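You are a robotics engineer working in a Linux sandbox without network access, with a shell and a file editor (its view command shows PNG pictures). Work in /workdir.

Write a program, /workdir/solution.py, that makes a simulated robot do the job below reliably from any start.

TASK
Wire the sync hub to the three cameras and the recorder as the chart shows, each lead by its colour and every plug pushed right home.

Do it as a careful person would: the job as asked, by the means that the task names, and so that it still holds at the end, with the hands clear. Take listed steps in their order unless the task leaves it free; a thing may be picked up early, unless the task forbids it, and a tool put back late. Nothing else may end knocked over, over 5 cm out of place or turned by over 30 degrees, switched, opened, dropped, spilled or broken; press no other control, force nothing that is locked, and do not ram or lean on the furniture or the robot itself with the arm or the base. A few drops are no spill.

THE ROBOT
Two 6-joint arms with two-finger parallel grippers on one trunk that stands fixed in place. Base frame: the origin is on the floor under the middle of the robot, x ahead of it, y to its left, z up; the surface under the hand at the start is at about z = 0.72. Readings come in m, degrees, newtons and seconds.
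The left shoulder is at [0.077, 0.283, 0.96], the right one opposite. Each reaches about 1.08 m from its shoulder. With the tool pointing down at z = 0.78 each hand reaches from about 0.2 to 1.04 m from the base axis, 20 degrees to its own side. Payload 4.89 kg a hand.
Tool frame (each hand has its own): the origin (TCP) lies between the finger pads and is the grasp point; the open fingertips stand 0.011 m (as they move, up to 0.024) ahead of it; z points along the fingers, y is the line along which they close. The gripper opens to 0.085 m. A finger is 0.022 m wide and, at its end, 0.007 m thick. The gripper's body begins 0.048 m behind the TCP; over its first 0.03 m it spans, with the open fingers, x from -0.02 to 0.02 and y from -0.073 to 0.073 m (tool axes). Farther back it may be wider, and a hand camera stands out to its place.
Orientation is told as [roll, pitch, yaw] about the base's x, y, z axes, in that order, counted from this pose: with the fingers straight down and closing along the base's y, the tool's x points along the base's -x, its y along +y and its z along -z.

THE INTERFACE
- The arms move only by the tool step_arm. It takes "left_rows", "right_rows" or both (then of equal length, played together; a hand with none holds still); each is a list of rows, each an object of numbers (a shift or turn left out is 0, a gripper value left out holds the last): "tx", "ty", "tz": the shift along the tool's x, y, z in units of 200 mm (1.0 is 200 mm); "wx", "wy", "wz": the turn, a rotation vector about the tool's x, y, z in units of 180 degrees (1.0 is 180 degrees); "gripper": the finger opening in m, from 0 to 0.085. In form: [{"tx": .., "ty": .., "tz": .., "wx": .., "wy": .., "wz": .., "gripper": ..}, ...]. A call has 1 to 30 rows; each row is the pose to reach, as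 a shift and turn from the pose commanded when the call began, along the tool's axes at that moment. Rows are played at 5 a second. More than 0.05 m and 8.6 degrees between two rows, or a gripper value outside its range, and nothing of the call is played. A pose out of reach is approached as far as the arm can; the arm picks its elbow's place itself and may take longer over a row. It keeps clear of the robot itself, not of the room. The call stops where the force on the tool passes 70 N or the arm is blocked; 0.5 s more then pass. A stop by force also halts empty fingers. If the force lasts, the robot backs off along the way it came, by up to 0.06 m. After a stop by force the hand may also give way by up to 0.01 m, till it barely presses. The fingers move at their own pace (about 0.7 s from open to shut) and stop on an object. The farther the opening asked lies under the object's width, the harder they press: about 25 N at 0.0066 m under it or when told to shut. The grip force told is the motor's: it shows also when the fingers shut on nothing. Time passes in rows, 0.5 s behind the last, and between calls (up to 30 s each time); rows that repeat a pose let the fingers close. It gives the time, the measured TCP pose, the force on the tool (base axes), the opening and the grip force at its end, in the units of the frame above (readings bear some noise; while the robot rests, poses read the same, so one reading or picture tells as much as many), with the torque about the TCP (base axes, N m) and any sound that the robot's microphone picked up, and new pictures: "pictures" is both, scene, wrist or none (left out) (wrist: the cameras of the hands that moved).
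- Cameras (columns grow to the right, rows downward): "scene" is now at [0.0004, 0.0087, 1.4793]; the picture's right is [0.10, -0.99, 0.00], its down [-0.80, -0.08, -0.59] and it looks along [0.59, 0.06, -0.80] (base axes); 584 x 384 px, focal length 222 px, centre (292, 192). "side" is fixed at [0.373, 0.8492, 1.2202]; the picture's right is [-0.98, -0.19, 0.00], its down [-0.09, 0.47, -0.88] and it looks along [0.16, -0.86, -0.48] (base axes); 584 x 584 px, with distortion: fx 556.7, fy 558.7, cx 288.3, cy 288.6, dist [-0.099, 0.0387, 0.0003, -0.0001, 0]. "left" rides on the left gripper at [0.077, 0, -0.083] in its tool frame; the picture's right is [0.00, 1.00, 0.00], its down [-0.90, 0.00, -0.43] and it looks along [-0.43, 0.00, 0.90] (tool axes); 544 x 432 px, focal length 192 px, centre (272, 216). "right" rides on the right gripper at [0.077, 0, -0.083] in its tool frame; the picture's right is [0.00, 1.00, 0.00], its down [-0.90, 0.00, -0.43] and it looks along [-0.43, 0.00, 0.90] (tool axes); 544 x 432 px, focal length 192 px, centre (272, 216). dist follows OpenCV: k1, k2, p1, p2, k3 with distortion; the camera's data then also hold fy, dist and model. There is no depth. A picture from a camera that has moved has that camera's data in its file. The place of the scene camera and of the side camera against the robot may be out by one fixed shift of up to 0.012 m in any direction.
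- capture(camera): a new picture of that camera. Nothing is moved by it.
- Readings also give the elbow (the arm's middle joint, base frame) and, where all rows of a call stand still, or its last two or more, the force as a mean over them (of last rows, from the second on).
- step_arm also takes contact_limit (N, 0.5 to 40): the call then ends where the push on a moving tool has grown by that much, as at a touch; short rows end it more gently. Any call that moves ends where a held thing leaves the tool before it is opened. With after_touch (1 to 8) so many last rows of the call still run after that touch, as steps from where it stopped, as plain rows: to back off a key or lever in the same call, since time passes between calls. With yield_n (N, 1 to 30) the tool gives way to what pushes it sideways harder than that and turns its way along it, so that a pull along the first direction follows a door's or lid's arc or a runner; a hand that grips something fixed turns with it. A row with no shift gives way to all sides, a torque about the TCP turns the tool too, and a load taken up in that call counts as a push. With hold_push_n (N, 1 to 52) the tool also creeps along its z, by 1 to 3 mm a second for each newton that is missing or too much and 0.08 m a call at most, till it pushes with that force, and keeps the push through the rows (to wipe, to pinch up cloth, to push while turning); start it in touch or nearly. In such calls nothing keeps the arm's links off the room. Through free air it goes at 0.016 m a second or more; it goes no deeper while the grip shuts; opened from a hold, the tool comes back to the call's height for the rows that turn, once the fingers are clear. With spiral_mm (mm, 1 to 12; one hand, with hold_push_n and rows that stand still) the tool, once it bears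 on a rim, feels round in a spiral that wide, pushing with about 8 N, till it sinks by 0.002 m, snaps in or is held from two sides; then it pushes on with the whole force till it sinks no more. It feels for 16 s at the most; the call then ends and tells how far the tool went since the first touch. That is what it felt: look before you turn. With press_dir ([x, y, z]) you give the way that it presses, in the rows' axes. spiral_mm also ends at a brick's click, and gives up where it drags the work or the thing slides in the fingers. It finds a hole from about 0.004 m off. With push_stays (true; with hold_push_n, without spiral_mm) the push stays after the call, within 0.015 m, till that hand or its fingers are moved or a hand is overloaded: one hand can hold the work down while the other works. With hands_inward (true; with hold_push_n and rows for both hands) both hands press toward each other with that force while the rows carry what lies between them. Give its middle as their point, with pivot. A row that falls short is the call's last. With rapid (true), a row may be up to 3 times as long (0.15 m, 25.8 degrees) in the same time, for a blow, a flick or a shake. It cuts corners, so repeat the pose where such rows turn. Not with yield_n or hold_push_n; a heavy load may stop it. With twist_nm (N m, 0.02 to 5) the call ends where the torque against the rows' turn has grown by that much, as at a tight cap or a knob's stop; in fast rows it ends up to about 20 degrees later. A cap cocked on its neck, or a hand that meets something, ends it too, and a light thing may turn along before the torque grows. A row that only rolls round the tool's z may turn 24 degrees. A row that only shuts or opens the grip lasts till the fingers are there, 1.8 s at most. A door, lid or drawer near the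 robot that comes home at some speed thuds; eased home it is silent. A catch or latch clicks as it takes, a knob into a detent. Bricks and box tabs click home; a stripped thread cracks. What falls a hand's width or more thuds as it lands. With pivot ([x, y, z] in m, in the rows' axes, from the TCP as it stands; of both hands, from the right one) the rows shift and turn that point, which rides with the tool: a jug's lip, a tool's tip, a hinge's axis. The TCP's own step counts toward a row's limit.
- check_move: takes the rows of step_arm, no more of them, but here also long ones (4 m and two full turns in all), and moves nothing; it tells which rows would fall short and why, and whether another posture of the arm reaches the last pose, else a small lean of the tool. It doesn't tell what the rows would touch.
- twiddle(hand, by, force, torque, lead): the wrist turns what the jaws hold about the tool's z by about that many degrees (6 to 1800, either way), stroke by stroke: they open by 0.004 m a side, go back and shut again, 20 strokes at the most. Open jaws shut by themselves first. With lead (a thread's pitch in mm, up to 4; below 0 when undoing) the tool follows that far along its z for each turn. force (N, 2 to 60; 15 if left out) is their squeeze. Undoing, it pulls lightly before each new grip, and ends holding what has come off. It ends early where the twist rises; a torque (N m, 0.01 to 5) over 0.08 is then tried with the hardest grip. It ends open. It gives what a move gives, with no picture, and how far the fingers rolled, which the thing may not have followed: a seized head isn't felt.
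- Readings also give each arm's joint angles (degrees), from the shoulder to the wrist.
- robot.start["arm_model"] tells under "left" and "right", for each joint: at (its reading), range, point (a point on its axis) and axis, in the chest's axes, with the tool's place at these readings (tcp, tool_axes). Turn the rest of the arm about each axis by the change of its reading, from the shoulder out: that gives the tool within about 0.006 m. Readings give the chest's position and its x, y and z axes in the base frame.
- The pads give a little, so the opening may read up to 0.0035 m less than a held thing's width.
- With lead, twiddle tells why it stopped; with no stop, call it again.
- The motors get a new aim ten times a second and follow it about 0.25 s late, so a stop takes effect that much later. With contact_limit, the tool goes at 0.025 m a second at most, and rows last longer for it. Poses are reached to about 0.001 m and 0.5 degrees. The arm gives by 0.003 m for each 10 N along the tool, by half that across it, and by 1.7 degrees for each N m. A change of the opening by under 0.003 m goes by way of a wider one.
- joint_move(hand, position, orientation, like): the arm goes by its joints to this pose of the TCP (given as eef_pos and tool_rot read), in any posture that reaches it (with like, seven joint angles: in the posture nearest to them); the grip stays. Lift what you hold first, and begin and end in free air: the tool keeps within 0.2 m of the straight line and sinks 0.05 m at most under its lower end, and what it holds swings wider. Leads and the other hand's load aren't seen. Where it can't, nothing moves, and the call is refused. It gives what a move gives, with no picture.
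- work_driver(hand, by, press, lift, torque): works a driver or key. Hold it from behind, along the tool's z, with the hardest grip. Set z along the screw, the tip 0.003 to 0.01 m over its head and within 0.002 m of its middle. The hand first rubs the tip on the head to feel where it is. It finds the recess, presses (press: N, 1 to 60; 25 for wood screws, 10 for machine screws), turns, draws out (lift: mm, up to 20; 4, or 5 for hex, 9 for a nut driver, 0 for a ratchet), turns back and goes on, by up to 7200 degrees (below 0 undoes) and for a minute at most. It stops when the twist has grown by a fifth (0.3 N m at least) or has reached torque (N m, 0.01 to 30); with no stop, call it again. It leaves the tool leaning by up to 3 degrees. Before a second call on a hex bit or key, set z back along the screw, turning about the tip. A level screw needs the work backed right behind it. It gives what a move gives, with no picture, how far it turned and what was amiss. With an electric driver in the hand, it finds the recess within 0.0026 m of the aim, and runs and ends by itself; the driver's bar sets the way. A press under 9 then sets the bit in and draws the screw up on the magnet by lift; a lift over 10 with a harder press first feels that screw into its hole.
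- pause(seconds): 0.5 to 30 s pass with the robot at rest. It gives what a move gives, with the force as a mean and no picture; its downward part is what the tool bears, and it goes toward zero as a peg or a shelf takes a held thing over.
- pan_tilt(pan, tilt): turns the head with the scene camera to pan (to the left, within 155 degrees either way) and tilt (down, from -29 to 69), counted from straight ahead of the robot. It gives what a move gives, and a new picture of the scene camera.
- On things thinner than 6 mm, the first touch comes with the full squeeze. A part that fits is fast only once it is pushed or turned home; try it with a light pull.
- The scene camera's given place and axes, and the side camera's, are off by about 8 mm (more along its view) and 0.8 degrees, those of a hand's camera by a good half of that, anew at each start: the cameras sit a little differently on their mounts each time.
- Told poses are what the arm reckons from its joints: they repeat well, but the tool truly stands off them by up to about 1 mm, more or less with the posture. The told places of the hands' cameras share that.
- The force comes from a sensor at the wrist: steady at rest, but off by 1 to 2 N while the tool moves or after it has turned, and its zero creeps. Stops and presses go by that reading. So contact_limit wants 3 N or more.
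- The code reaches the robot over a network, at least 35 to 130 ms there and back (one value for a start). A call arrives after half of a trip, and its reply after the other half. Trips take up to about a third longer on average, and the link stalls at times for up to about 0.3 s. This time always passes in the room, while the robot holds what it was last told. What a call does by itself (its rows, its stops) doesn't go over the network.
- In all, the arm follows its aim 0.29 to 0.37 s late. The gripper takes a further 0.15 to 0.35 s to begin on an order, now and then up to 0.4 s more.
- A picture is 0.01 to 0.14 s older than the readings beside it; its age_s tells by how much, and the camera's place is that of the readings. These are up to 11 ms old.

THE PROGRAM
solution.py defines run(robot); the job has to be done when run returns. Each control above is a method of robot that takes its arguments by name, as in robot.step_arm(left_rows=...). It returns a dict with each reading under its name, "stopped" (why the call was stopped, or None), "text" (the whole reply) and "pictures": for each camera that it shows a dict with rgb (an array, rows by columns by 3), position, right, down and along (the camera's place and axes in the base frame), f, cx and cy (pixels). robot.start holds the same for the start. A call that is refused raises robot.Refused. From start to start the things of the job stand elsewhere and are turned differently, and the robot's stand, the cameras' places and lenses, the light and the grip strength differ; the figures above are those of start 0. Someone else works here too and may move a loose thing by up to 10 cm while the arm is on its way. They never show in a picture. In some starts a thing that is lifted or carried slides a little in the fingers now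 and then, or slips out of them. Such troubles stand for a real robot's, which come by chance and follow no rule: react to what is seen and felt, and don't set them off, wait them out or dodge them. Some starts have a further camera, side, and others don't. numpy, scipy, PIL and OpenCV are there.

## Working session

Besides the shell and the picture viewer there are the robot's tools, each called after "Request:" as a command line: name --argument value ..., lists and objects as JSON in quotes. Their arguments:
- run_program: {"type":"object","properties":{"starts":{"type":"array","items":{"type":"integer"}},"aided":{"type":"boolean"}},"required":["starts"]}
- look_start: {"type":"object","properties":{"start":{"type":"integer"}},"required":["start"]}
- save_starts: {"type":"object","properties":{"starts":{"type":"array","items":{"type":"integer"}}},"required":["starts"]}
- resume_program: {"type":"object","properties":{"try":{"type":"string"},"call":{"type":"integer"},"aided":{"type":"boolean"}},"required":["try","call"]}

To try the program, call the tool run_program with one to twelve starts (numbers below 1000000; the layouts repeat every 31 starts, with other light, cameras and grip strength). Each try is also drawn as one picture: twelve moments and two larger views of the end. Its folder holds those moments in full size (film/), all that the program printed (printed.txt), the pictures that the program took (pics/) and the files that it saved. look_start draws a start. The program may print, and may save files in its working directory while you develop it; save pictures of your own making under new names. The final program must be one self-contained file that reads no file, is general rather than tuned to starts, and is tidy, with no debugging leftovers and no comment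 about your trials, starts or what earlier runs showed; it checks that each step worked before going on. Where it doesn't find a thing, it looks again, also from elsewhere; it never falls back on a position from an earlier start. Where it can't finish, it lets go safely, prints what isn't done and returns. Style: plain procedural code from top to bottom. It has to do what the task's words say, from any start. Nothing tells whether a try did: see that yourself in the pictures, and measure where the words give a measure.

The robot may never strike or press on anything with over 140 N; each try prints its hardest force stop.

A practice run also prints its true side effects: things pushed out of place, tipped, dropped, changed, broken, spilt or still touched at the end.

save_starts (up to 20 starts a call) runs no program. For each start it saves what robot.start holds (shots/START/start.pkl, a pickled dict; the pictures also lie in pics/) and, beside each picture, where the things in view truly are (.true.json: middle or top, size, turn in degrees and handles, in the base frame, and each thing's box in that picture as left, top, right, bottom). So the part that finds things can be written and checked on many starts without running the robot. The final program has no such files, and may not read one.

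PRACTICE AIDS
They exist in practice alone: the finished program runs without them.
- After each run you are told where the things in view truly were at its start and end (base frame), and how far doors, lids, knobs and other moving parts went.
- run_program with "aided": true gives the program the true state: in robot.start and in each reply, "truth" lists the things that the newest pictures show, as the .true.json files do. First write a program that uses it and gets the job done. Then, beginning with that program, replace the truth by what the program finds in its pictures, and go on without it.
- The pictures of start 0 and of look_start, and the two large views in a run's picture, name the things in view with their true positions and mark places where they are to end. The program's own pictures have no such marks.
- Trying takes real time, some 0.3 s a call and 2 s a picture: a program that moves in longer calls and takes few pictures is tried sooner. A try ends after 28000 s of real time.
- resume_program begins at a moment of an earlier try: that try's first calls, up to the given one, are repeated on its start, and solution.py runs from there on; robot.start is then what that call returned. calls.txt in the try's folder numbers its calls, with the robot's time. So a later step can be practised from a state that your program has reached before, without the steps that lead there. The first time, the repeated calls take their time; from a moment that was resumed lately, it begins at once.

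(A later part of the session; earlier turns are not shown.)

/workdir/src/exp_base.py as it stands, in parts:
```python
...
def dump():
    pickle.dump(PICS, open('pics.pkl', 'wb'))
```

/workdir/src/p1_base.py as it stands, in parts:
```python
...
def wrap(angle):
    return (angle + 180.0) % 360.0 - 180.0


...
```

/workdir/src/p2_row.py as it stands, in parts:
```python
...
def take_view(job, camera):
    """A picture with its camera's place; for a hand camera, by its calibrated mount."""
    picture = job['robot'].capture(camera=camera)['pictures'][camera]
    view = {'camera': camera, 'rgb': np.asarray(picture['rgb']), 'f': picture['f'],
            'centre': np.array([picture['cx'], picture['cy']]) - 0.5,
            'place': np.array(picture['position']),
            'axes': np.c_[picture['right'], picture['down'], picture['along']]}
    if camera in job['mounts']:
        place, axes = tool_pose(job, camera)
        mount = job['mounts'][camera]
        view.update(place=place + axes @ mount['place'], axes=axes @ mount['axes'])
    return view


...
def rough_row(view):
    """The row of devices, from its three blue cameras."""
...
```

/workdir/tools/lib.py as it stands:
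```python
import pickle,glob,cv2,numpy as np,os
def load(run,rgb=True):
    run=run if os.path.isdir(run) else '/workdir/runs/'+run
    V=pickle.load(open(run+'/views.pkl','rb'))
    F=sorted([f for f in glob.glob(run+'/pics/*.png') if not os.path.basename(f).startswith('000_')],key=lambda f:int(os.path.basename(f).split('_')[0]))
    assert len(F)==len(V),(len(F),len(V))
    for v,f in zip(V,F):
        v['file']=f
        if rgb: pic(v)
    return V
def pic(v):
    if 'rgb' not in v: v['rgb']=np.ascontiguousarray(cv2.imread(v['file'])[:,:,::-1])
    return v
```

View /workdir/v/a.png

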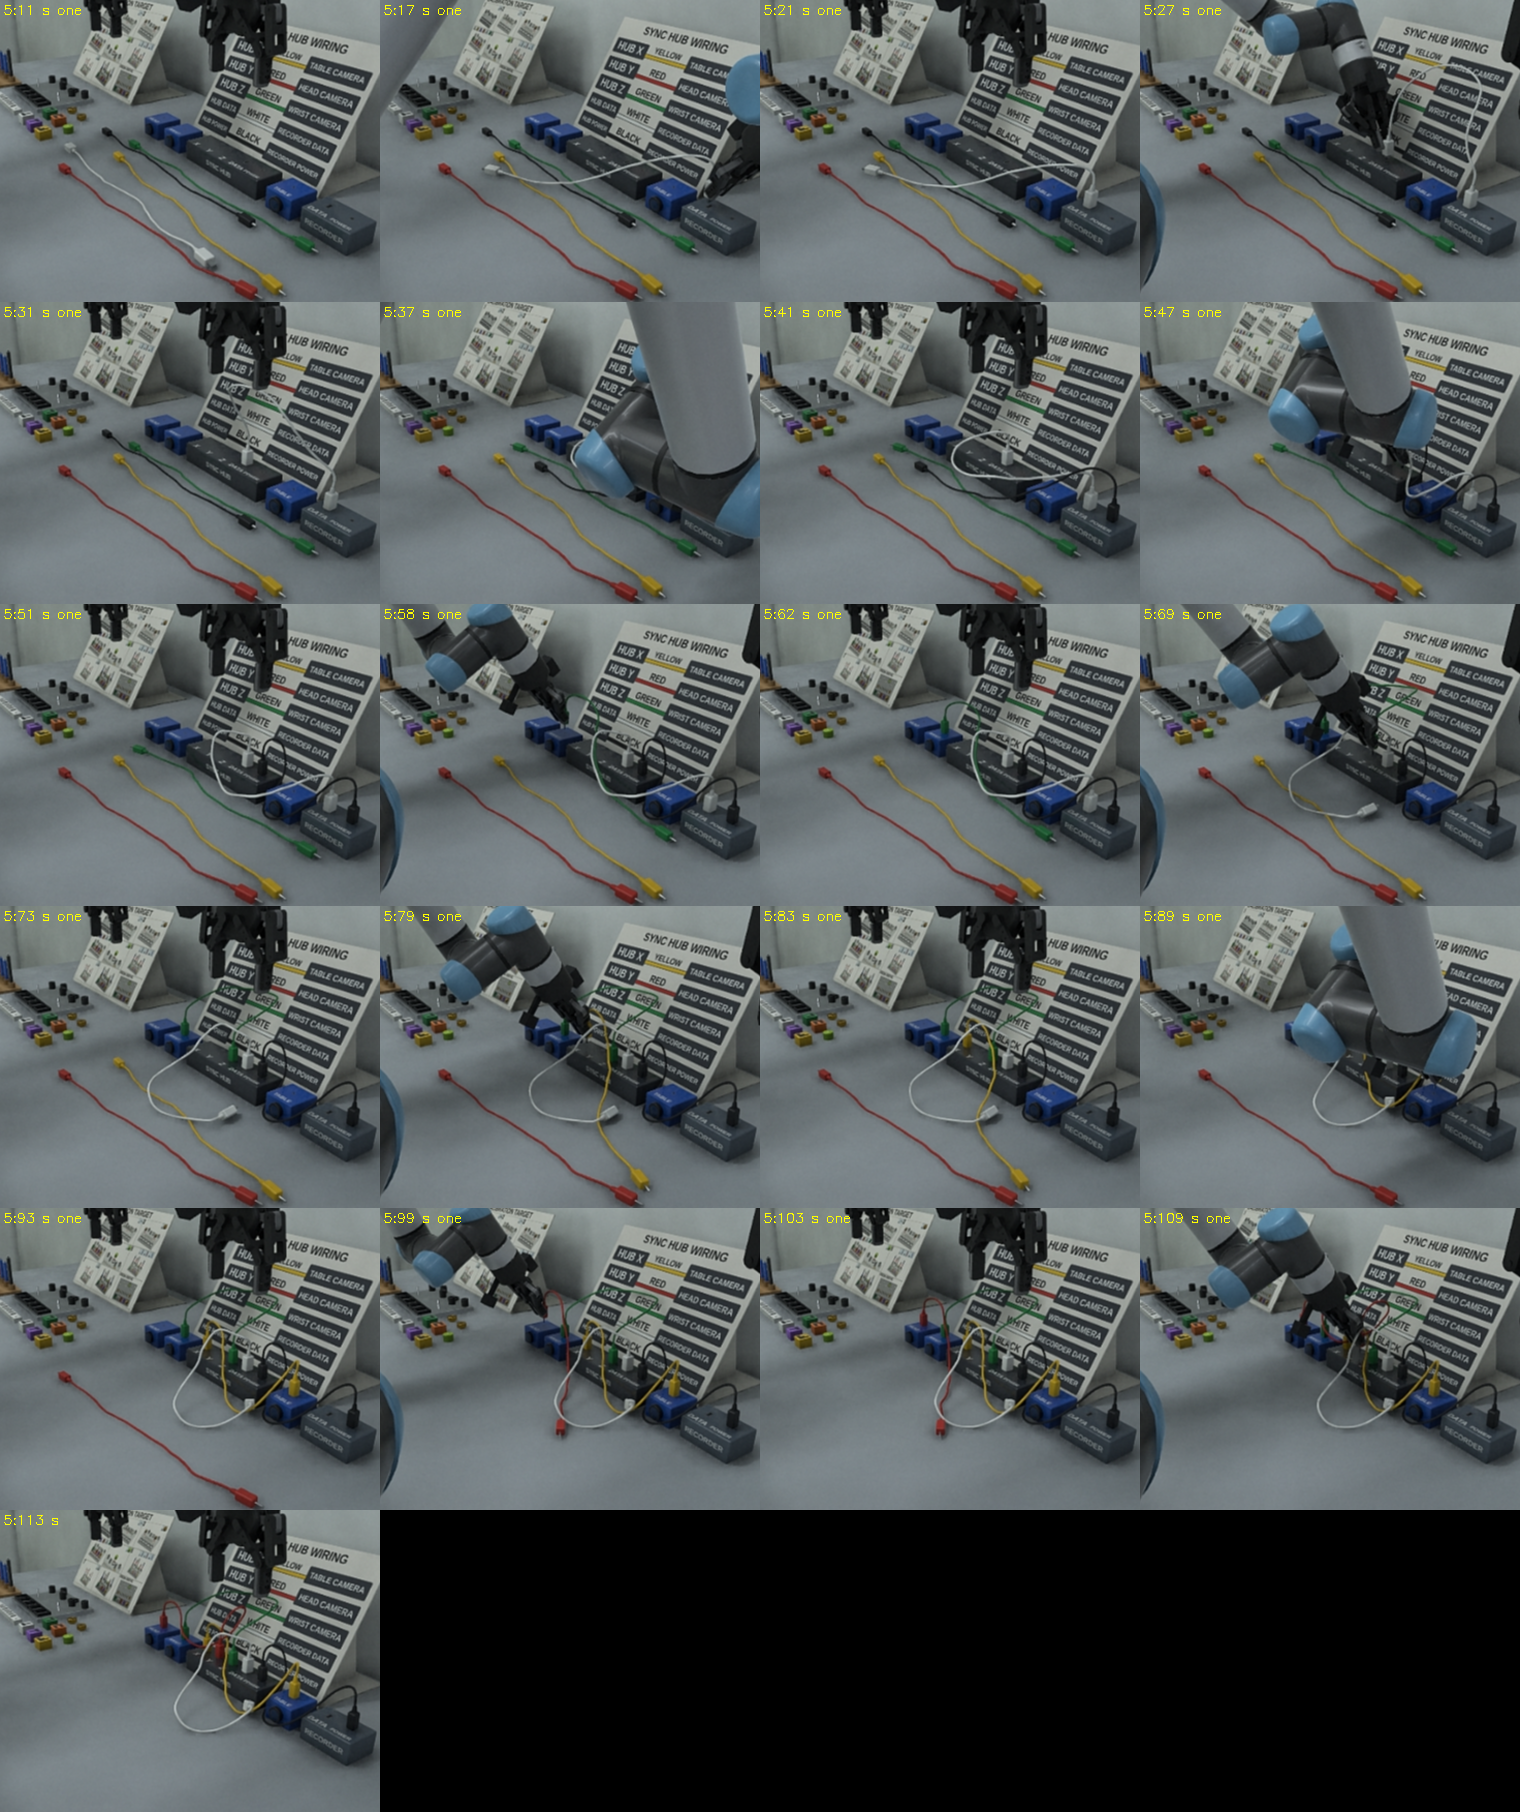

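```bash
cd /workdir && python3 tools/show.py 007_start12 4 0.7 side && cp v/a.png v/b.png && grep -v '^  #' runs/007_start12/log.txt | cut -c1-150
```

```text
row {'origin': array([7.67120476e-01, 2.47340293e-05, 0.00000000e+00]), 'yaw': np.float64(-0.05433786825309994)}
white [([-0.185, 0.244, 0.727], 89.0, 90, [0.72, 0.735]), ([-0.191, -0.249, 0.727], -91.0, 90, [0.72, 0.735])]
-> recorder data right 90
  grasp [-0.1909, -0.2487, 0.727] -91.0 90 [0.72, 0.735]
  in hand: pin 0.8 y 0.3 top -0.2 179.0 90
  in hand: pin -1.0 y 0.4 top 0.1 180.0 1
  in hand: pin 0.1 y -0.5 top 0.5 180.0 0
  RESULT white recorder data   snap [0.135, 0.1479, 14.7729]
white [([-0.17, 0.15, 0.728], 110.0, 89, [0.72, 0.736])]
-> hub data left -90
  grasp [-0.1704, 0.1503, 0.728] 110.0 89 [0.72, 0.736]
  in hand: pin 1.4 y 0.4 top -11.8 19.0 90
  in hand: pin 9.4 y -0.4 top -32.8 19.0 88
white [([-0.17, 0.151, 0.728], 109.0, 88, [0.72, 0.736])]
-> hub data left -90
  grasp [-0.1704, 0.1513, 0.728] 109.0 88 [0.72, 0.736]
  in hand: pin 0.8 y 1.7 top -12.0 18.0 90
black [([-0.141, 0.308, 0.727], 88.0, 90, [0.72, 0.735]), ([-0.144, -0.186, 0.727], -90.0, 90, [0.72, 0.735])]
-> recorder power right 0
  grasp [-0.1439, -0.1862, 0.727] -90.0 90 [0.72, 0.735]
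  in hand: pin 0.1 y 0.2 top 0.7 180.0 90
  in hand: pin -0.3 y -0.9 top 0.0 90.0 1
  in hand: pin -0.3 y -0.9 top 0.2 90.0 0
  RESULT black recorder power   snap [-0.3038, 0.8066, 15.147]
black [([-0.125, 0.102, 0.728], 93.0, 90, [0.72, 0.735])]
-> hub power right 0
  grasp [-0.1252, 0.1019, 0.728] 93.0 90 [0.72, 0.735]
  in hand: pin 0.6 y 0.2 top 1.4 4.0 90
  in hand: pin 2.5 y -0.5 top 1.0 87.0 0
  in hand: pin 2.9 y -0.9 top 0.8 88.0 0
  RESULT black hub power   snap [-0.1169, 1.043, 17.7402]
green [([-0.117, 0.224, 0.727], 89.0, 90, [0.72, 0.735]), ([-0.083, -0.267, 0.727], -82.0, 90, [0.72, 0.735])]
-> wrist camera left 0
  grasp [-0.1174, 0.2239, 0.727] 89.0 90 [0.72, 0.735]
  in hand: pin 0.8 y 0.0 top 0.3 -1.0 90
  in hand: pin -0.4 y 0.5 top -0.7 89.0 1
  in hand: pin 0.3 y 0.9 top -0.5 89.0 1
  RESULT green wrist camera   snap [-0.9156, -1.0409, 15.3445]
green [([-0.079, -0.216, 0.727], -95.0, 90, [0.72, 0.735])]
-> hub Z right 0
  relocate
  grasp [-0.1215, -0.2172, 0.727] -102.0 90 [0.72, 0.735]
  in hand: pin -0.7 y -0.2 top 0.8 167.0 90
  in hand: pin -2.2 y -0.8 top -0.2 90.0 1
  in hand: pin -1.8 y -1.3 top -0.1 90.0 1
  RESULT green hub Z   snap [-0.3987, 0.9829, 13.5402]
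yellow [([-0.128, 0.123, 0.727], 81.0, 90, [0.72, 0.735]), ([-0.162, -0.367, 0.727], -85.0, 90, [0.72, 0.735])]
-> hub X left 0
  grasp [-0.1275, 0.1229, 0.727] 81.0 90 [0.72, 0.735]
  in hand: pin 1.0 y -9.8 top -11.9 -5.0 90
yellow [([-0.137, 0.125, 0.727], 85.0, 90, [0.72, 0.735]), ([-0.162, -0.367, 0.727], -85.0, 90, [0.72, 0.735])]
-> hub X right 0
  grasp [-0.1374, 0.1249, 0.727] 85.0 90 [0.72, 0.735]
  in hand: pin -3.9 y 1.1 top -0.2 -6.0 92
  in hand: pin -2.0 y -0.6 top -0.2 90.0 5
  in hand: pin -1.5 y -0.6 top -0.8 90.0 5
  RESULT yellow hub X    [-1.3484, 2.4077, 16.697]
yellow [([-0.145, -0.305, 0.727], -115.0, 90, [0.72, 0.735])]
red [([-0.298, 0.315, 0.727], 96.0, 90, [0.72, 0.735]), ([-0.246, -0.177, 0.727], -84.0, 90, [0.72, 0.735])]
-> head camera left 0
  grasp [-0.2982, 0.3147, 0.727] 96.0 90 [0.72, 0.735]
  in hand: pin -0.1 y 0.5 top 0.7 6.0 90
  in hand: pin -0.3 y 0.5 top 0.5 90.0 1
  in hand: pin -0.7 y 0.8 top -0.1 90.0 1
  RESULT red head camera   snap [-0.4726, -0.9723, 14.7422]
red [([-0.202, -0.083, 0.727], -131.0, 90, [0.72, 0.735])]
-> hub Y left 0
  grasp [-0.2017, -0.0827, 0.727] -131.0 90 [0.72, 0.735]
  in hand: pin 0.2 y 0.1 top 0.2 139.0 90
  in hand: pin 2.3 y 0.7 top 0.0 90.0 1
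  in hand: pin 1.4 y 1.1 top 0.4 90.0 3
  RESULT red hub Y    [-2.8939, -1.5923, 21.0514]
red []
cpu 2.9988
```

View /workdir/v/b.png

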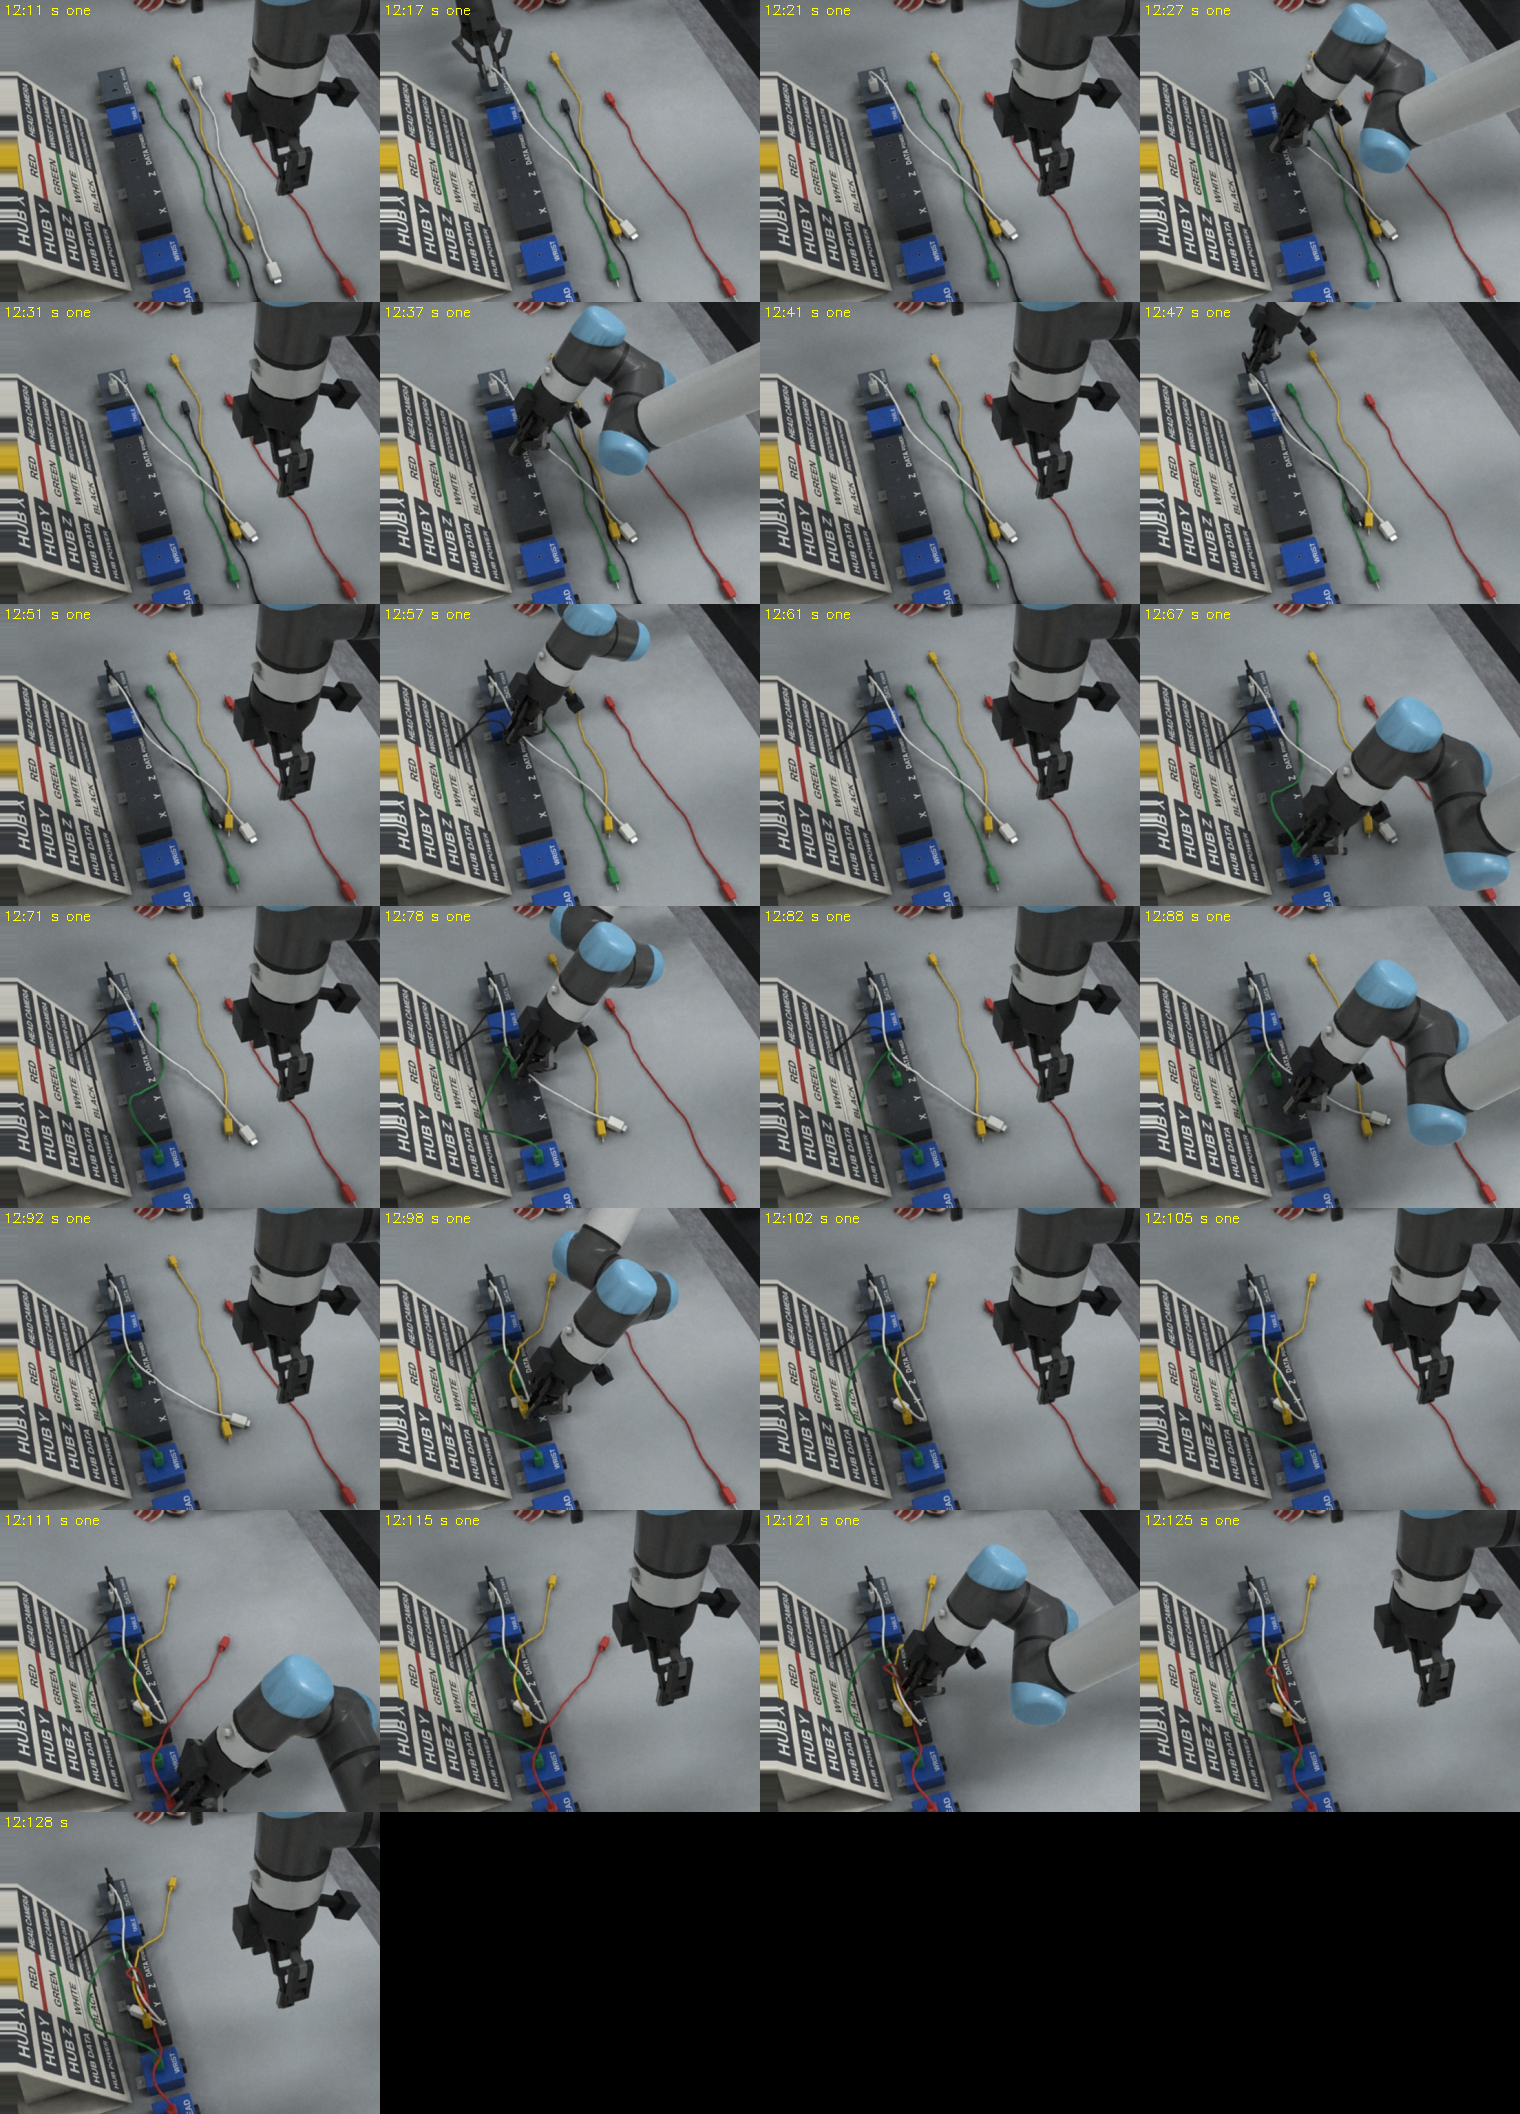

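```bash
cd /workdir && python3 tools/show.py 007_start21 4 0.6 side && cp v/a.png v/b.png && grep -v '^  #' runs/007_start21/log.txt | grep -v 'in hand' | cut -c1-150; grep -A8 'relocate' runs/007_start21/log.txt | head -10 | cut -c1-200; grep -A8 'relocate' runs/007_start16/log.txt | tail -10 | cut -c1-200;  grep '^green' runs/007_start16/log.txt
```

```text
row {'origin': array([7.66773578e-01, 5.19367573e-04, 0.00000000e+00]), 'yaw': np.float64(-0.08849219689514598)}
white [([-0.154, 0.294, 0.727], 85.0, 90, [0.72, 0.735]), ([-0.2, -0.197, 0.727], -95.0, 90, [0.72, 0.735])]
-> recorder data right 90
  grasp [-0.1995, -0.1973, 0.727] -95.0 90 [0.72, 0.735]
  RESULT white recorder data   snap [0.2355, 0.9745, 12.4063]
white [([-0.142, 0.161, 0.728], 108.0, 89, [0.72, 0.736])]
-> hub data left -90
  grasp [-0.1422, 0.1607, 0.728] 108.0 89 [0.72, 0.736]
  RESULT white hub data    [-0.308, -5.6193, 15.6039]
white [([0.008, -0.031, 0.773], -42.0, 90, [0.762, 0.784])]
-> hub data right 90
  relocate
  grasp [-0.1191, -0.0283, 0.729] 133.0 90 [0.72, 0.739]
  RESULT white hub data    [6.4346, -0.523, 22.2968]
black [([-0.089, 0.326, 0.727], 84.0, 90, [0.72, 0.735]), ([-0.151, -0.149, 0.727], -75.0, 90, [0.72, 0.735])]
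-> recorder power right 0
  grasp [-0.1505, -0.1488, 0.727] -75.0 90 [0.72, 0.735]
  RESULT black recorder power   snap [-1.0603, 0.2782, 15.3507]
black [([-0.098, 0.103, 0.727], 86.0, 90, [0.72, 0.735])]
-> hub power right 0
  grasp [-0.0979, 0.1033, 0.727] 86.0 90 [0.72, 0.735]
  RESULT black hub power   snap [-0.3553, 0.028, 14.2163]
green [([-0.043, 0.349, 0.727], 86.0, 90, [0.72, 0.735]), ([-0.056, -0.145, 0.727], -91.0, 90, [0.72, 0.735])]
-> hub Z left 0
  relocate
  grasp [-0.0555, -0.1446, 0.727] -91.0 90 [0.72, 0.735]
green [([-0.043, 0.349, 0.727], 86.0, 90, [0.72, 0.735]), ([-0.056, -0.145, 0.727], -91.0, 90, [0.72, 0.735])]
-> hub Z left 0
  relocate
  grasp [-0.0555, -0.1446, 0.727] -91.0 90 [0.72, 0.735]
green [([-0.043, 0.349, 0.727], 86.0, 90, [0.72, 0.735]), ([-0.056, -0.145, 0.727], -91.0, 90, [0.72, 0.735])]
-> hub Z left 0
  relocate
  grasp [-0.0555, -0.1446, 0.727] -91.0 90 [0.72, 0.735]
yellow [([-0.129, 0.142, 0.727], 65.0, 90, [0.72, 0.735]), ([-0.155, -0.339, 0.727], -77.0, 90, [0.72, 0.735])]
-> hub X left 0
  grasp [-0.1288, 0.1425, 0.727] 65.0 90 [0.72, 0.735]
  RESULT yellow hub X   snap [0.8325, -0.5396, 14.8471]
yellow [([-0.147, -0.304, 0.727], -102.0, 90, [0.72, 0.735])]
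-> table camera right 0
  grasp [-0.1469, -0.3038, 0.727] -102.0 90 [0.72, 0.735]
  RESULT yellow table camera   snap [-0.8569, 0.2245, 14.1831]
red [([-0.313, 0.264, 0.727], 93.0, 90, [0.72, 0.735]), ([-0.285, -0.229, 0.727], -87.0, 90, [0.72, 0.735])]
-> head camera left 0
  grasp [-0.3131, 0.264, 0.727] 93.0 90 [0.72, 0.735]
  RESULT red head camera   snap [0.048, -0.5934, 14.6226]
red [([-0.217, -0.076, 0.727], -133.0, 90, [0.72, 0.735])]
-> hub Y left 0
  grasp [-0.2173, -0.0764, 0.727] -133.0 90 [0.72, 0.735]
  RESULT red hub Y   snap [0.66, -0.6549, 15.072]
cpu 3.1928
  relocate
  #65 t101 one r [774.1, -30.3, 809.7] [-0.3, -0.2, 137.8] F[0.0, 0.5, 0.9] w22.9  
  #66 t103 one r [774.3, -30.3, 785.9] [0.1, 0.1, 137.8] F[0.1, 0.3, 1.5] w22.9  STOP row 7 (right hand): the force on the tool changed by as much as was asked; the 
  #67 t105 set_grip<one r [774.3, -30.2, 786.3] [0.0, 0.1, 137.8] F[0.9, 0.1, 2.3] w15.2  
  #68 t108 one r [646.4, -30.7, 749.2] [0.0, 0.1, 138.3] F[0.0, 0.0, 0.2] w14.8  
  #69 t109 set_grip<one r [646.5, -30.8, 749.2] [0.0, 0.1, 138.3] F[-0.2, 0.4, 0.1] w30.0  
  #70 t110 one r [646.6, -29.7, 809.4] [0.1, -0.1, 137.9] F[-0.1, -0.1, 0.4] w30.0  
  #71 view 33 right one
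  #72 t114 one r [652.6, -33.8, 795.3] [0.0, 27.7, 45.4] F[1.6, 3.9, 2.1] w45.1  
--
--
  relocate
  #165 t229 one r [806.4, -521.1, 809.1] [-0.1, 0.0, 85.1] F[0.6, 0.5, 0.5] w22.7  
  #166 t231 one r [805.7, -521.0, 774.8] [0.1, 0.0, 85.1] F[-3.0, -0.6, -0.9] w22.3  STOP row 9 (right hand): the force on the tool changed by as much as was asked; the 
  #167 t232 set_grip<one r [806.3, -521.5, 775.7] [0.0, 0.0, 85.1] F[0.5, -1.1, -0.4] w0.0  
  #168 t235 one r [744.8, -520.9, 749.8] [0.1, 0.0, 84.6] F[0.1, -0.7, 0.6] w0.0  
  #169 t236 set_grip<one r [744.9, -520.9, 750.1] [0.1, 0.0, 84.6] F[0.7, -0.8, 0.1] w29.9  
  #170 t238 one r [745.4, -520.9, 808.9] [0.1, 0.0, 85.1] F[0.3, -0.7, -1.0] w29.9  
  #171 view 75 right one
  #172 t240 one r [807.2, -506.0, 782.1] [0.0, 55.0, 85.1] F[-1.9, -0.3, 0.9] w44.6  
green [([-0.144, 0.166, 0.727], 118.0, 90, [0.72, 0.735]), ([-0.078, -0.288, 0.727], -109.0, 90, [0.72, 0.735])]
green [([-0.059, -0.221, 0.727], -95.0, 90, [0.72, 0.735])]
green [([-0.059, -0.221, 0.727], -95.0, 90, [0.72, 0.735])]
```

View /workdir/v/b.png

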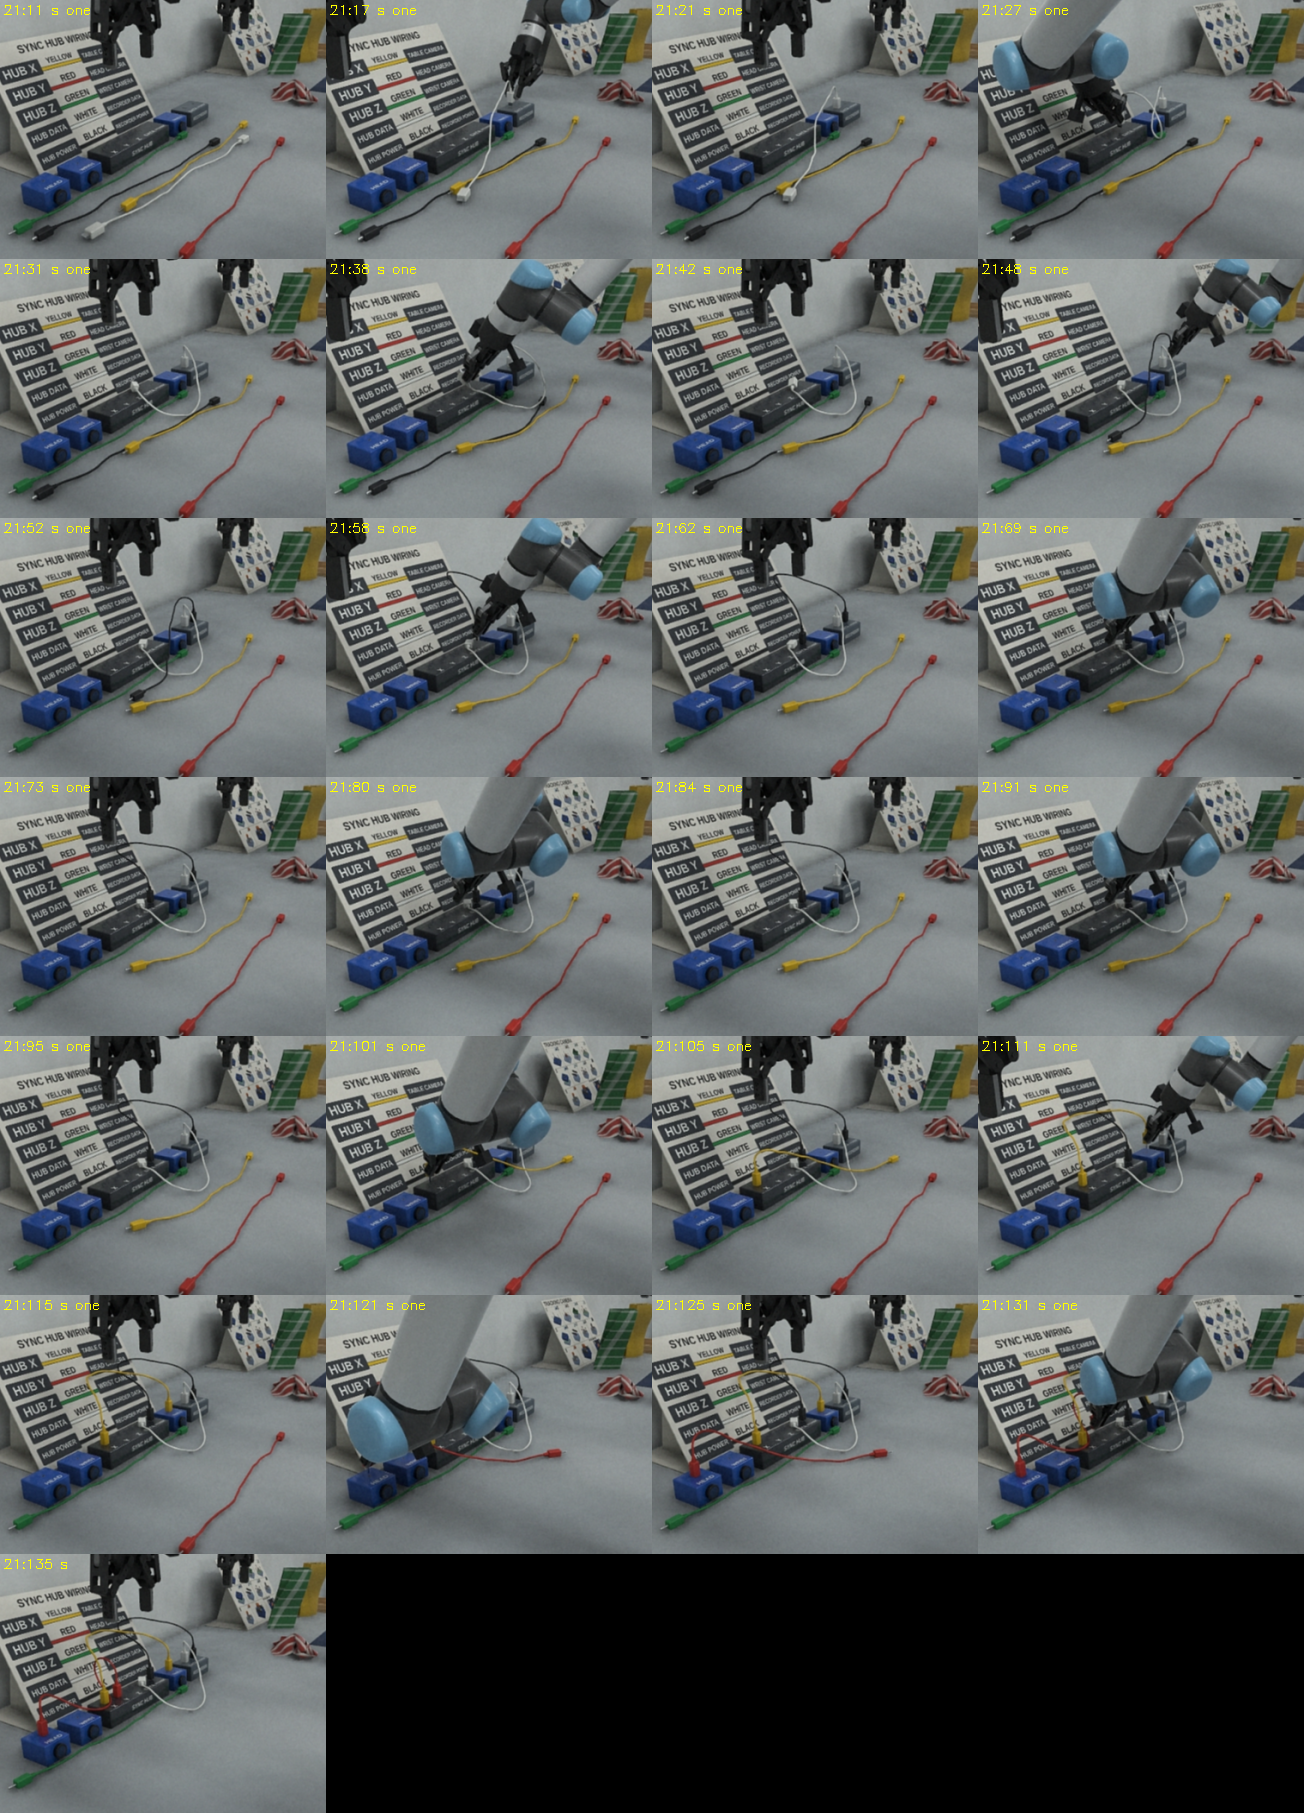

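```bash
cd /workdir
grep -v '^  #' runs/007_start21/log.txt | head -22 | cut -c1-150; grep -h 'in hand' runs/007_start21/log.txt | awk '{print $4,$6,$8,$9,$10}' | paste - - - ; python3 - <<'E'
import json,glob,numpy as np
for s in range(31):
    T=[]
    for f in glob.glob(f'/workdir/shots/{s}/pics/*.true.json'):
        j=json.load(open(f)); j=j if isinstance(j,list) else j.get('things',j)
        for t in j:
            if all(t['name']!=u['name'] or np.linalg.norm(np.subtract(t.get('centre',[0]*3),u.get('centre',[0]*3)))>0.002 for u in T): T.append(t)
    P=[t for t in T if 'plug' in t['name']]
    ch=[t for t in T if 'chart' in t['name']]
    if s==0: print([t['name'] for t in T]); print(P[0])
E
```

```text
row {'origin': array([7.66773578e-01, 5.19367573e-04, 0.00000000e+00]), 'yaw': np.float64(-0.08849219689514598)}
white [([-0.154, 0.294, 0.727], 85.0, 90, [0.72, 0.735]), ([-0.2, -0.197, 0.727], -95.0, 90, [0.72, 0.735])]
-> recorder data right 90
  grasp [-0.1995, -0.1973, 0.727] -95.0 90 [0.72, 0.735]
  in hand: pin 0.2 y -0.6 top 0.7 175.0 90
  in hand: pin -0.4 y -0.9 top 0.5 180.0 1
  in hand: pin 0.6 y 0.1 top 0.7 180.0 1
  RESULT white recorder data   snap [0.2355, 0.9745, 12.4063]
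white [([-0.142, 0.161, 0.728], 108.0, 89, [0.72, 0.736])]
-> hub data left -90
  grasp [-0.1422, 0.1607, 0.728] 108.0 89 [0.72, 0.736]
  in hand: pin -0.6 y -0.3 top -8.1 18.0 89
  in hand: pin 0.2 y 0.1 top -7.7 -1.0 1
  in hand: pin -0.2 y -0.2 top -7.5 0.0 1
  RESULT white hub data    [-0.308, -5.6193, 15.6039]
white [([0.008, -0.031, 0.773], -42.0, 90, [0.762, 0.784])]
-> hub data right 90
  relocate
  grasp [-0.1191, -0.0283, 0.729] 133.0 90 [0.72, 0.739]
  in hand: pin 1.0 y -1.0 top -9.0 -100.0 90
  in hand: pin 1.5 y -0.7 top -10.3 -180.0 175
  in hand: pin 6.5 y -0.3 top -6.0 -178.0 141
0.2 -0.6 0.7 175.0 90	-0.4 -0.9 0.5 180.0 1	0.6 0.1 0.7 180.0 1
-0.6 -0.3 -8.1 18.0 89	0.2 0.1 -7.7 -1.0 1	-0.2 -0.2 -7.5 0.0 1
1.0 -1.0 -9.0 -100.0 90	1.5 -0.7 -10.3 -180.0 175	6.5 -0.3 -6.0 -178.0 141
0.8 -0.3 0.9 -165.0 90	0.8 -0.6 -0.5 90.0 0	1.0 -0.5 0.3 90.0 0
-0.6 0.1 -0.0 -4.0 90	0.0 -0.5 -1.3 89.0 3	-0.1 -0.9 -1.3 90.0 3
-0.2 5.3 -36.9 179.0 90	1.0 7.0 -36.3 179.0 90	0.5 6.4 -36.9 179.0 90
-0.1 -1.0 -0.3 -25.0 90	0.1 0.4 0.7 90.0 1	-0.4 -0.3 0.8 90.0 1
-0.3 -0.4 -0.0 168.0 90	-1.1 -0.5 -0.6 89.0 1	-0.5 -0.3 -1.4 89.0 1
0.2 -0.3 0.5 3.0 90	0.7 -0.3 0.2 90.0 1	1.1 0.1 0.9 90.0 1
-0.6 -0.7 0.7 138.0 90	0.1 0.3 0.5 89.0 0	-0.4 -0.1 -0.1 89.0 1
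['red sync lead', 'red plug', 'red plug', 'white sync lead', 'white plug', 'white plug', 'yellow sync lead', 'yellow plug', 'yellow plug', 'black sync lead', 'black plug', 'black plug', 'green sync lead', 'green plug', 'green plug', 'round bubble level']
{'name': 'red plug', 'centre': [0.437, 0.22, 0.727], 'size': [0.015, 0.015, 0.054], 'yaw': 8.0, 'tilt': 90, 'foot_top_z': [0.72, 0.735], 'box': [320, 365, 331, 391]}
```

```bash
cd /workdir && cat > tools/layouts.py <<'E'
import json,glob,pickle,numpy as np
exec(open('/workdir/src/p1_base.py').read()+open('/workdir/src/p2_row.py').read())
out={}
for s in range(31):
    T=[]
    for f in glob.glob(f'/workdir/shots/{s}/pics/*.true.json'):
        j=json.load(open(f)); j=j if isinstance(j,list) else j.get('things',j)
        for t in j:
            if all(t['name']!=u['name'] or np.linalg.norm(np.subtract(t.get('centre',[0]*3),u.get('centre',[0]*3)))>0.002 for u in T): T.append(t)
    st=pickle.load(open(f'/workdir/shots/{s}/start.pkl','rb')); p=st['pictures']['scene']
    v={'rgb':np.asarray(p['rgb']),'f':p['f'],'centre':np.array([p['cx'],p['cy']])-.5,'place':np.array(p['position']),'axes':np.c_[p['right'],p['down'],p['along']]}
    r=rough_row(v)
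    if r is None: print(s,'none'); continue
    o=r['origin']; o=np.array([0.717+0.05*round((o[0]-0.71)/0.05),0.05*round(o[1]/0.05),0])
    P={c:sorted([(t['centre'][0]-o[0],t['centre'][1]-o[1],wrap(t['yaw']+90),t['centre'][2]) for t in T if t['name']==c+' plug'],key=lambda q:-q[1]) for c in ('green','black','yellow','white','red')}
    out[s]=dict(o=o,P=P,other=[(t['name'],np.array(t.get('centre',[0]*3))-o,t.get('size')) for t in T if 'plug' not in t['name'] and 'lead' not in t['name']])
    print('%2d %.2f %5.2f'%(s,o[0],o[1]),'|'.join(' '.join('%4d,%4d,%3d'%(q[0]*1000,q[1]*1000,abs(q[2])-90) for q in P[c]) for c in P))
pickle.dump(out,open('/workdir/shots/layouts.pkl','wb'))
E
python3 tools/layouts.py
```

```text
 0 0.72  0.05  -64, 248, -9 -131,-245,  7| -44, 337, -9 -130,-144, 27| -46, 135,-12 -136,-351,  9|-261, 236,  5 -211,-254, -6|-279, 169,  8 -279,-327,  2
 1 0.72  0.05 -114, 332, -4  -54,-159,  1| -43, 380,-11 -136,-103, 11|-174, 291, 12 -167,-207, -1|-193, 157,  3 -188,-334,  0|-243, 153, -2 -256,-344,  2
 2 0.87 -0.20  -99, 222,  4  -66,-274, -4|-141, 288,  6 -119,-205, -3|-231, 173, 26 -203,-306, 12|-188, 306, -1 -289,-168, 30|-261, 108, 12 -131,-368,-14
 3 0.77  0.00  -89, 183,  7  -58,-312, -4| -45, 331, -1  -99,-152, -4|-161, 186,  2 -145,-311, -2|-182, 330, -2 -198,-163,  2|-253, 286, -1 -261,-212,  1
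 4 0.77  0.00  -81, 178, -5 -119,-316, 19|-171, 260,  5 -128,-229,-10|-192,  85,  7  -62,-392,-13|-260, 305,  4 -226,-187, -4|-302, 215,  1 -294,-283, -1
 5 0.72  0.05 -100, 229,  3  -72,-269, -3|-119, 331,  2 -100,-162, -2|-160, 187, -2 -181,-311,  2|-230, 286,  1 -221,-206,  1|-283, 194,  7 -218,-300,-14
 6 0.72  0.10  -77, 189, -2  -93,-308,  2|-106, 368,  1 -100,-126,  0|-154, 142, -6 -137,-353, -3|-177, 257,  1 -130,-228,-12|-318, 178,  7 -259,-317, -7
 7 0.87 -0.30  -80, 242,  4  -45,-255, -4|-140, 322, 11 -212,-152, 22|-160, 183,  3 -129,-308, -2|-179, 304, -4 -213,-187,  4|-294, 156,  8 -224,-336, -8
 8 0.87 -0.20  -59, 259, -5 -104,-237,  5|-146, 245,  1 -142,-244, -8|-209, 118, 21 -110,-363, -1|-204, 185,  3 -179,-307, -3|-292, 329,  1 -279,-168, -1
 9 0.77  0.00  -78, 215,  5 -102,-279,  5| -50, 307,  2 -118,-175,  1|-174, 185, -3 -204,-312,  3|-193, 336, -2 -221,-156,  4|-312, 207,  7 -254,-287, -7
10 0.72  0.05  -87, 261,  5  -89,-234,  1|-172, 319,  6 -126,-172, -5|-128, 148,  0  -36,-338,-13|-228, 230,  1 -215,-263, -1|-286, 193, -2 -304,-304,  2
11 0.77  0.05  -70, 161,  1  -61,-335, -1|-111, 308,  2  -96,-186, -2|-167, 275,  0 -157,-221, -7|-277, 238,  5 -235,-253, -5|-149, 153, -4 -191,-341,  5
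12 0.77  0.00 -118, 227, -2  -82,-269, -8|-141, 308, -2 -144,-186,  0|-167, 164,  1 -162,-334, -1|-185, 244, -1 -191,-248,  1|-298, 317,  6 -246,-179, -6
13 0.82 -0.20  -74, 199, 16  -30,-294, -3| -13, 283,  6  -71,-194, -6|-113, 209,  1 -106,-289, -1|-172, 338,  2 -156,-154, -2|-196, 193,-11 -289,-296, 11
14 0.72  0.05 -102, 286,-14  -68,-195, 17| -55, 300, -7 -110,-189,  6|-143, 123,  5 -101,-372, -5|-245, 249,  2 -227,-243, -2|-257, 164,  1 -248,-332, -1
15 0.77  0.10  -72, 201, -1  -84,-295,  1|-112, 319, -5 -162,-167, 13|-179,  99, 11  -75,-385,-16|-224, 192, -4 -263,-298,  4|-288, 125, -4 -182,-340,  5
16 0.87 -0.30 -117, 196, 25  -84,-284,  6| -76, 292,  4 -108,-193,  4|-143, 119,  4 -107,-378, -4|-163, 254, -8 -231,-235,  8|-319, 116, 10 -229,-374,-10
17 0.77  0.05  -75, 272, -3  -98,-223, -3|-117, 351, -1 -125,-142,  1| -98, 122,  0  -60,-371, -4|-262, 242,  3 -237,-243, -5|-275, 153, -4 -206,-326,  5
18 0.77  0.00  -54, 175,  1  -89,-317,  3|-121, 132,  9  -36,-352, -3|-171, 184, -5 -214,-311,  5|-210, 338,  7 -148,-151, -7|-341, 253,  9 -264,-239, -9
19 0.77  0.05  -82, 194,  4 -120,-301,  4| -82, 328, -8 -142,-162,  7| -98, 100, -6 -164,-393,  8|-214, 286,  2 -197,-207, -2|-291, 202,  2 -270,-295, -2
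20 0.82  0.10 -107, 145,  2  -90,-352, -2|-127, 356, -8 -196,-132,  8|-225, 179,  3 -201,-319, -3|-281, 237,  3 -253,-255, -3|-319, 185, -5 -360,-310,  5
21 0.77  0.00  -43, 352, -4  -56,-146,  1| -87, 344, -7 -146,-146,  7|-150, 201, -1 -156,-298, -1|-154, 294, -5 -200,-196,  5|-313, 267,  3 -285,-230, -3
22 0.77  0.00 -128, 148, 28  -84,-331, -1| -81, 308, 10 -104,-177, 21|-156, 277, -2 -173,-221,  2|-232, 244,  1 -225,-249, -1|-283, 311,  0 -285,-187,  0
23 0.87 -0.20  -64, 209,-14 -106,-287,  3| -85, 327, -7 -115,-163,  4|-154, 153,-19 -224,-333,  6|-148, 287, -8 -199,-197,  4|-266, 185, -3 -293,-312,  3
24 0.72  0.05  -24, 203, -9  -95,-277, 33|-106, 283,  1 -120,-211,  6| -85, 175, -8  -67,-320, -6|-186, 210,  4 -151,-281, -4|-257, 165,  7 -199,-329, -7
25 0.77  0.05 -122, 217, 11 -107,-275,  8|-142, 249,  1 -136,-244,  2| -64, 313,-11 -174,-168, 10|-222, 168,  6 -175,-321, -6|-266, 225, -6 -321,-270,  6
26 0.77  0.00  -99, 213,  6  -48,-283, -6|-107, 314, -2 -124,-179,  2|-160, 121, -1 -172,-377,  1|-314, 243,  7 -204,-233,-12|-287, 331,  4 -271,-166, -2
27 0.82 -0.15  -68, 163,  8 -120,-322,  0| -96, 317,  1  -86,-174, -3|-180, 341,  1 -169,-156, -1|-194, 246, -4 -227,-246,  4|-242, 159, -5 -287,-336,  5
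28 0.77  0.10  -54, 188,-12  -49,-306, -4| -87, 317, -7 -124,-173,  4|-181, 163,  3 -150,-334, -3|-194, 277,  1 -188,-216, -1|-304, 111, 10 -217,-378,-10
29 0.77  0.00  -99, 271,  0  -89,-221, 12| -54, 359, -7 -114,-128,  3| -50, 104,  0 -159,-376, 11|-204, 227, 10 -105,-255,-21|-263, 241, -9 -344,-250,  9
30 0.77  0.10  -71, 207, 16 -126,-274,  4| -86, 298,  0 -101,-191, 12| -38, 332, -4 -151,-142,  7|-223, 195, -7 -282,-294,  7|-197, 127, -3 -221,-371,  3
```

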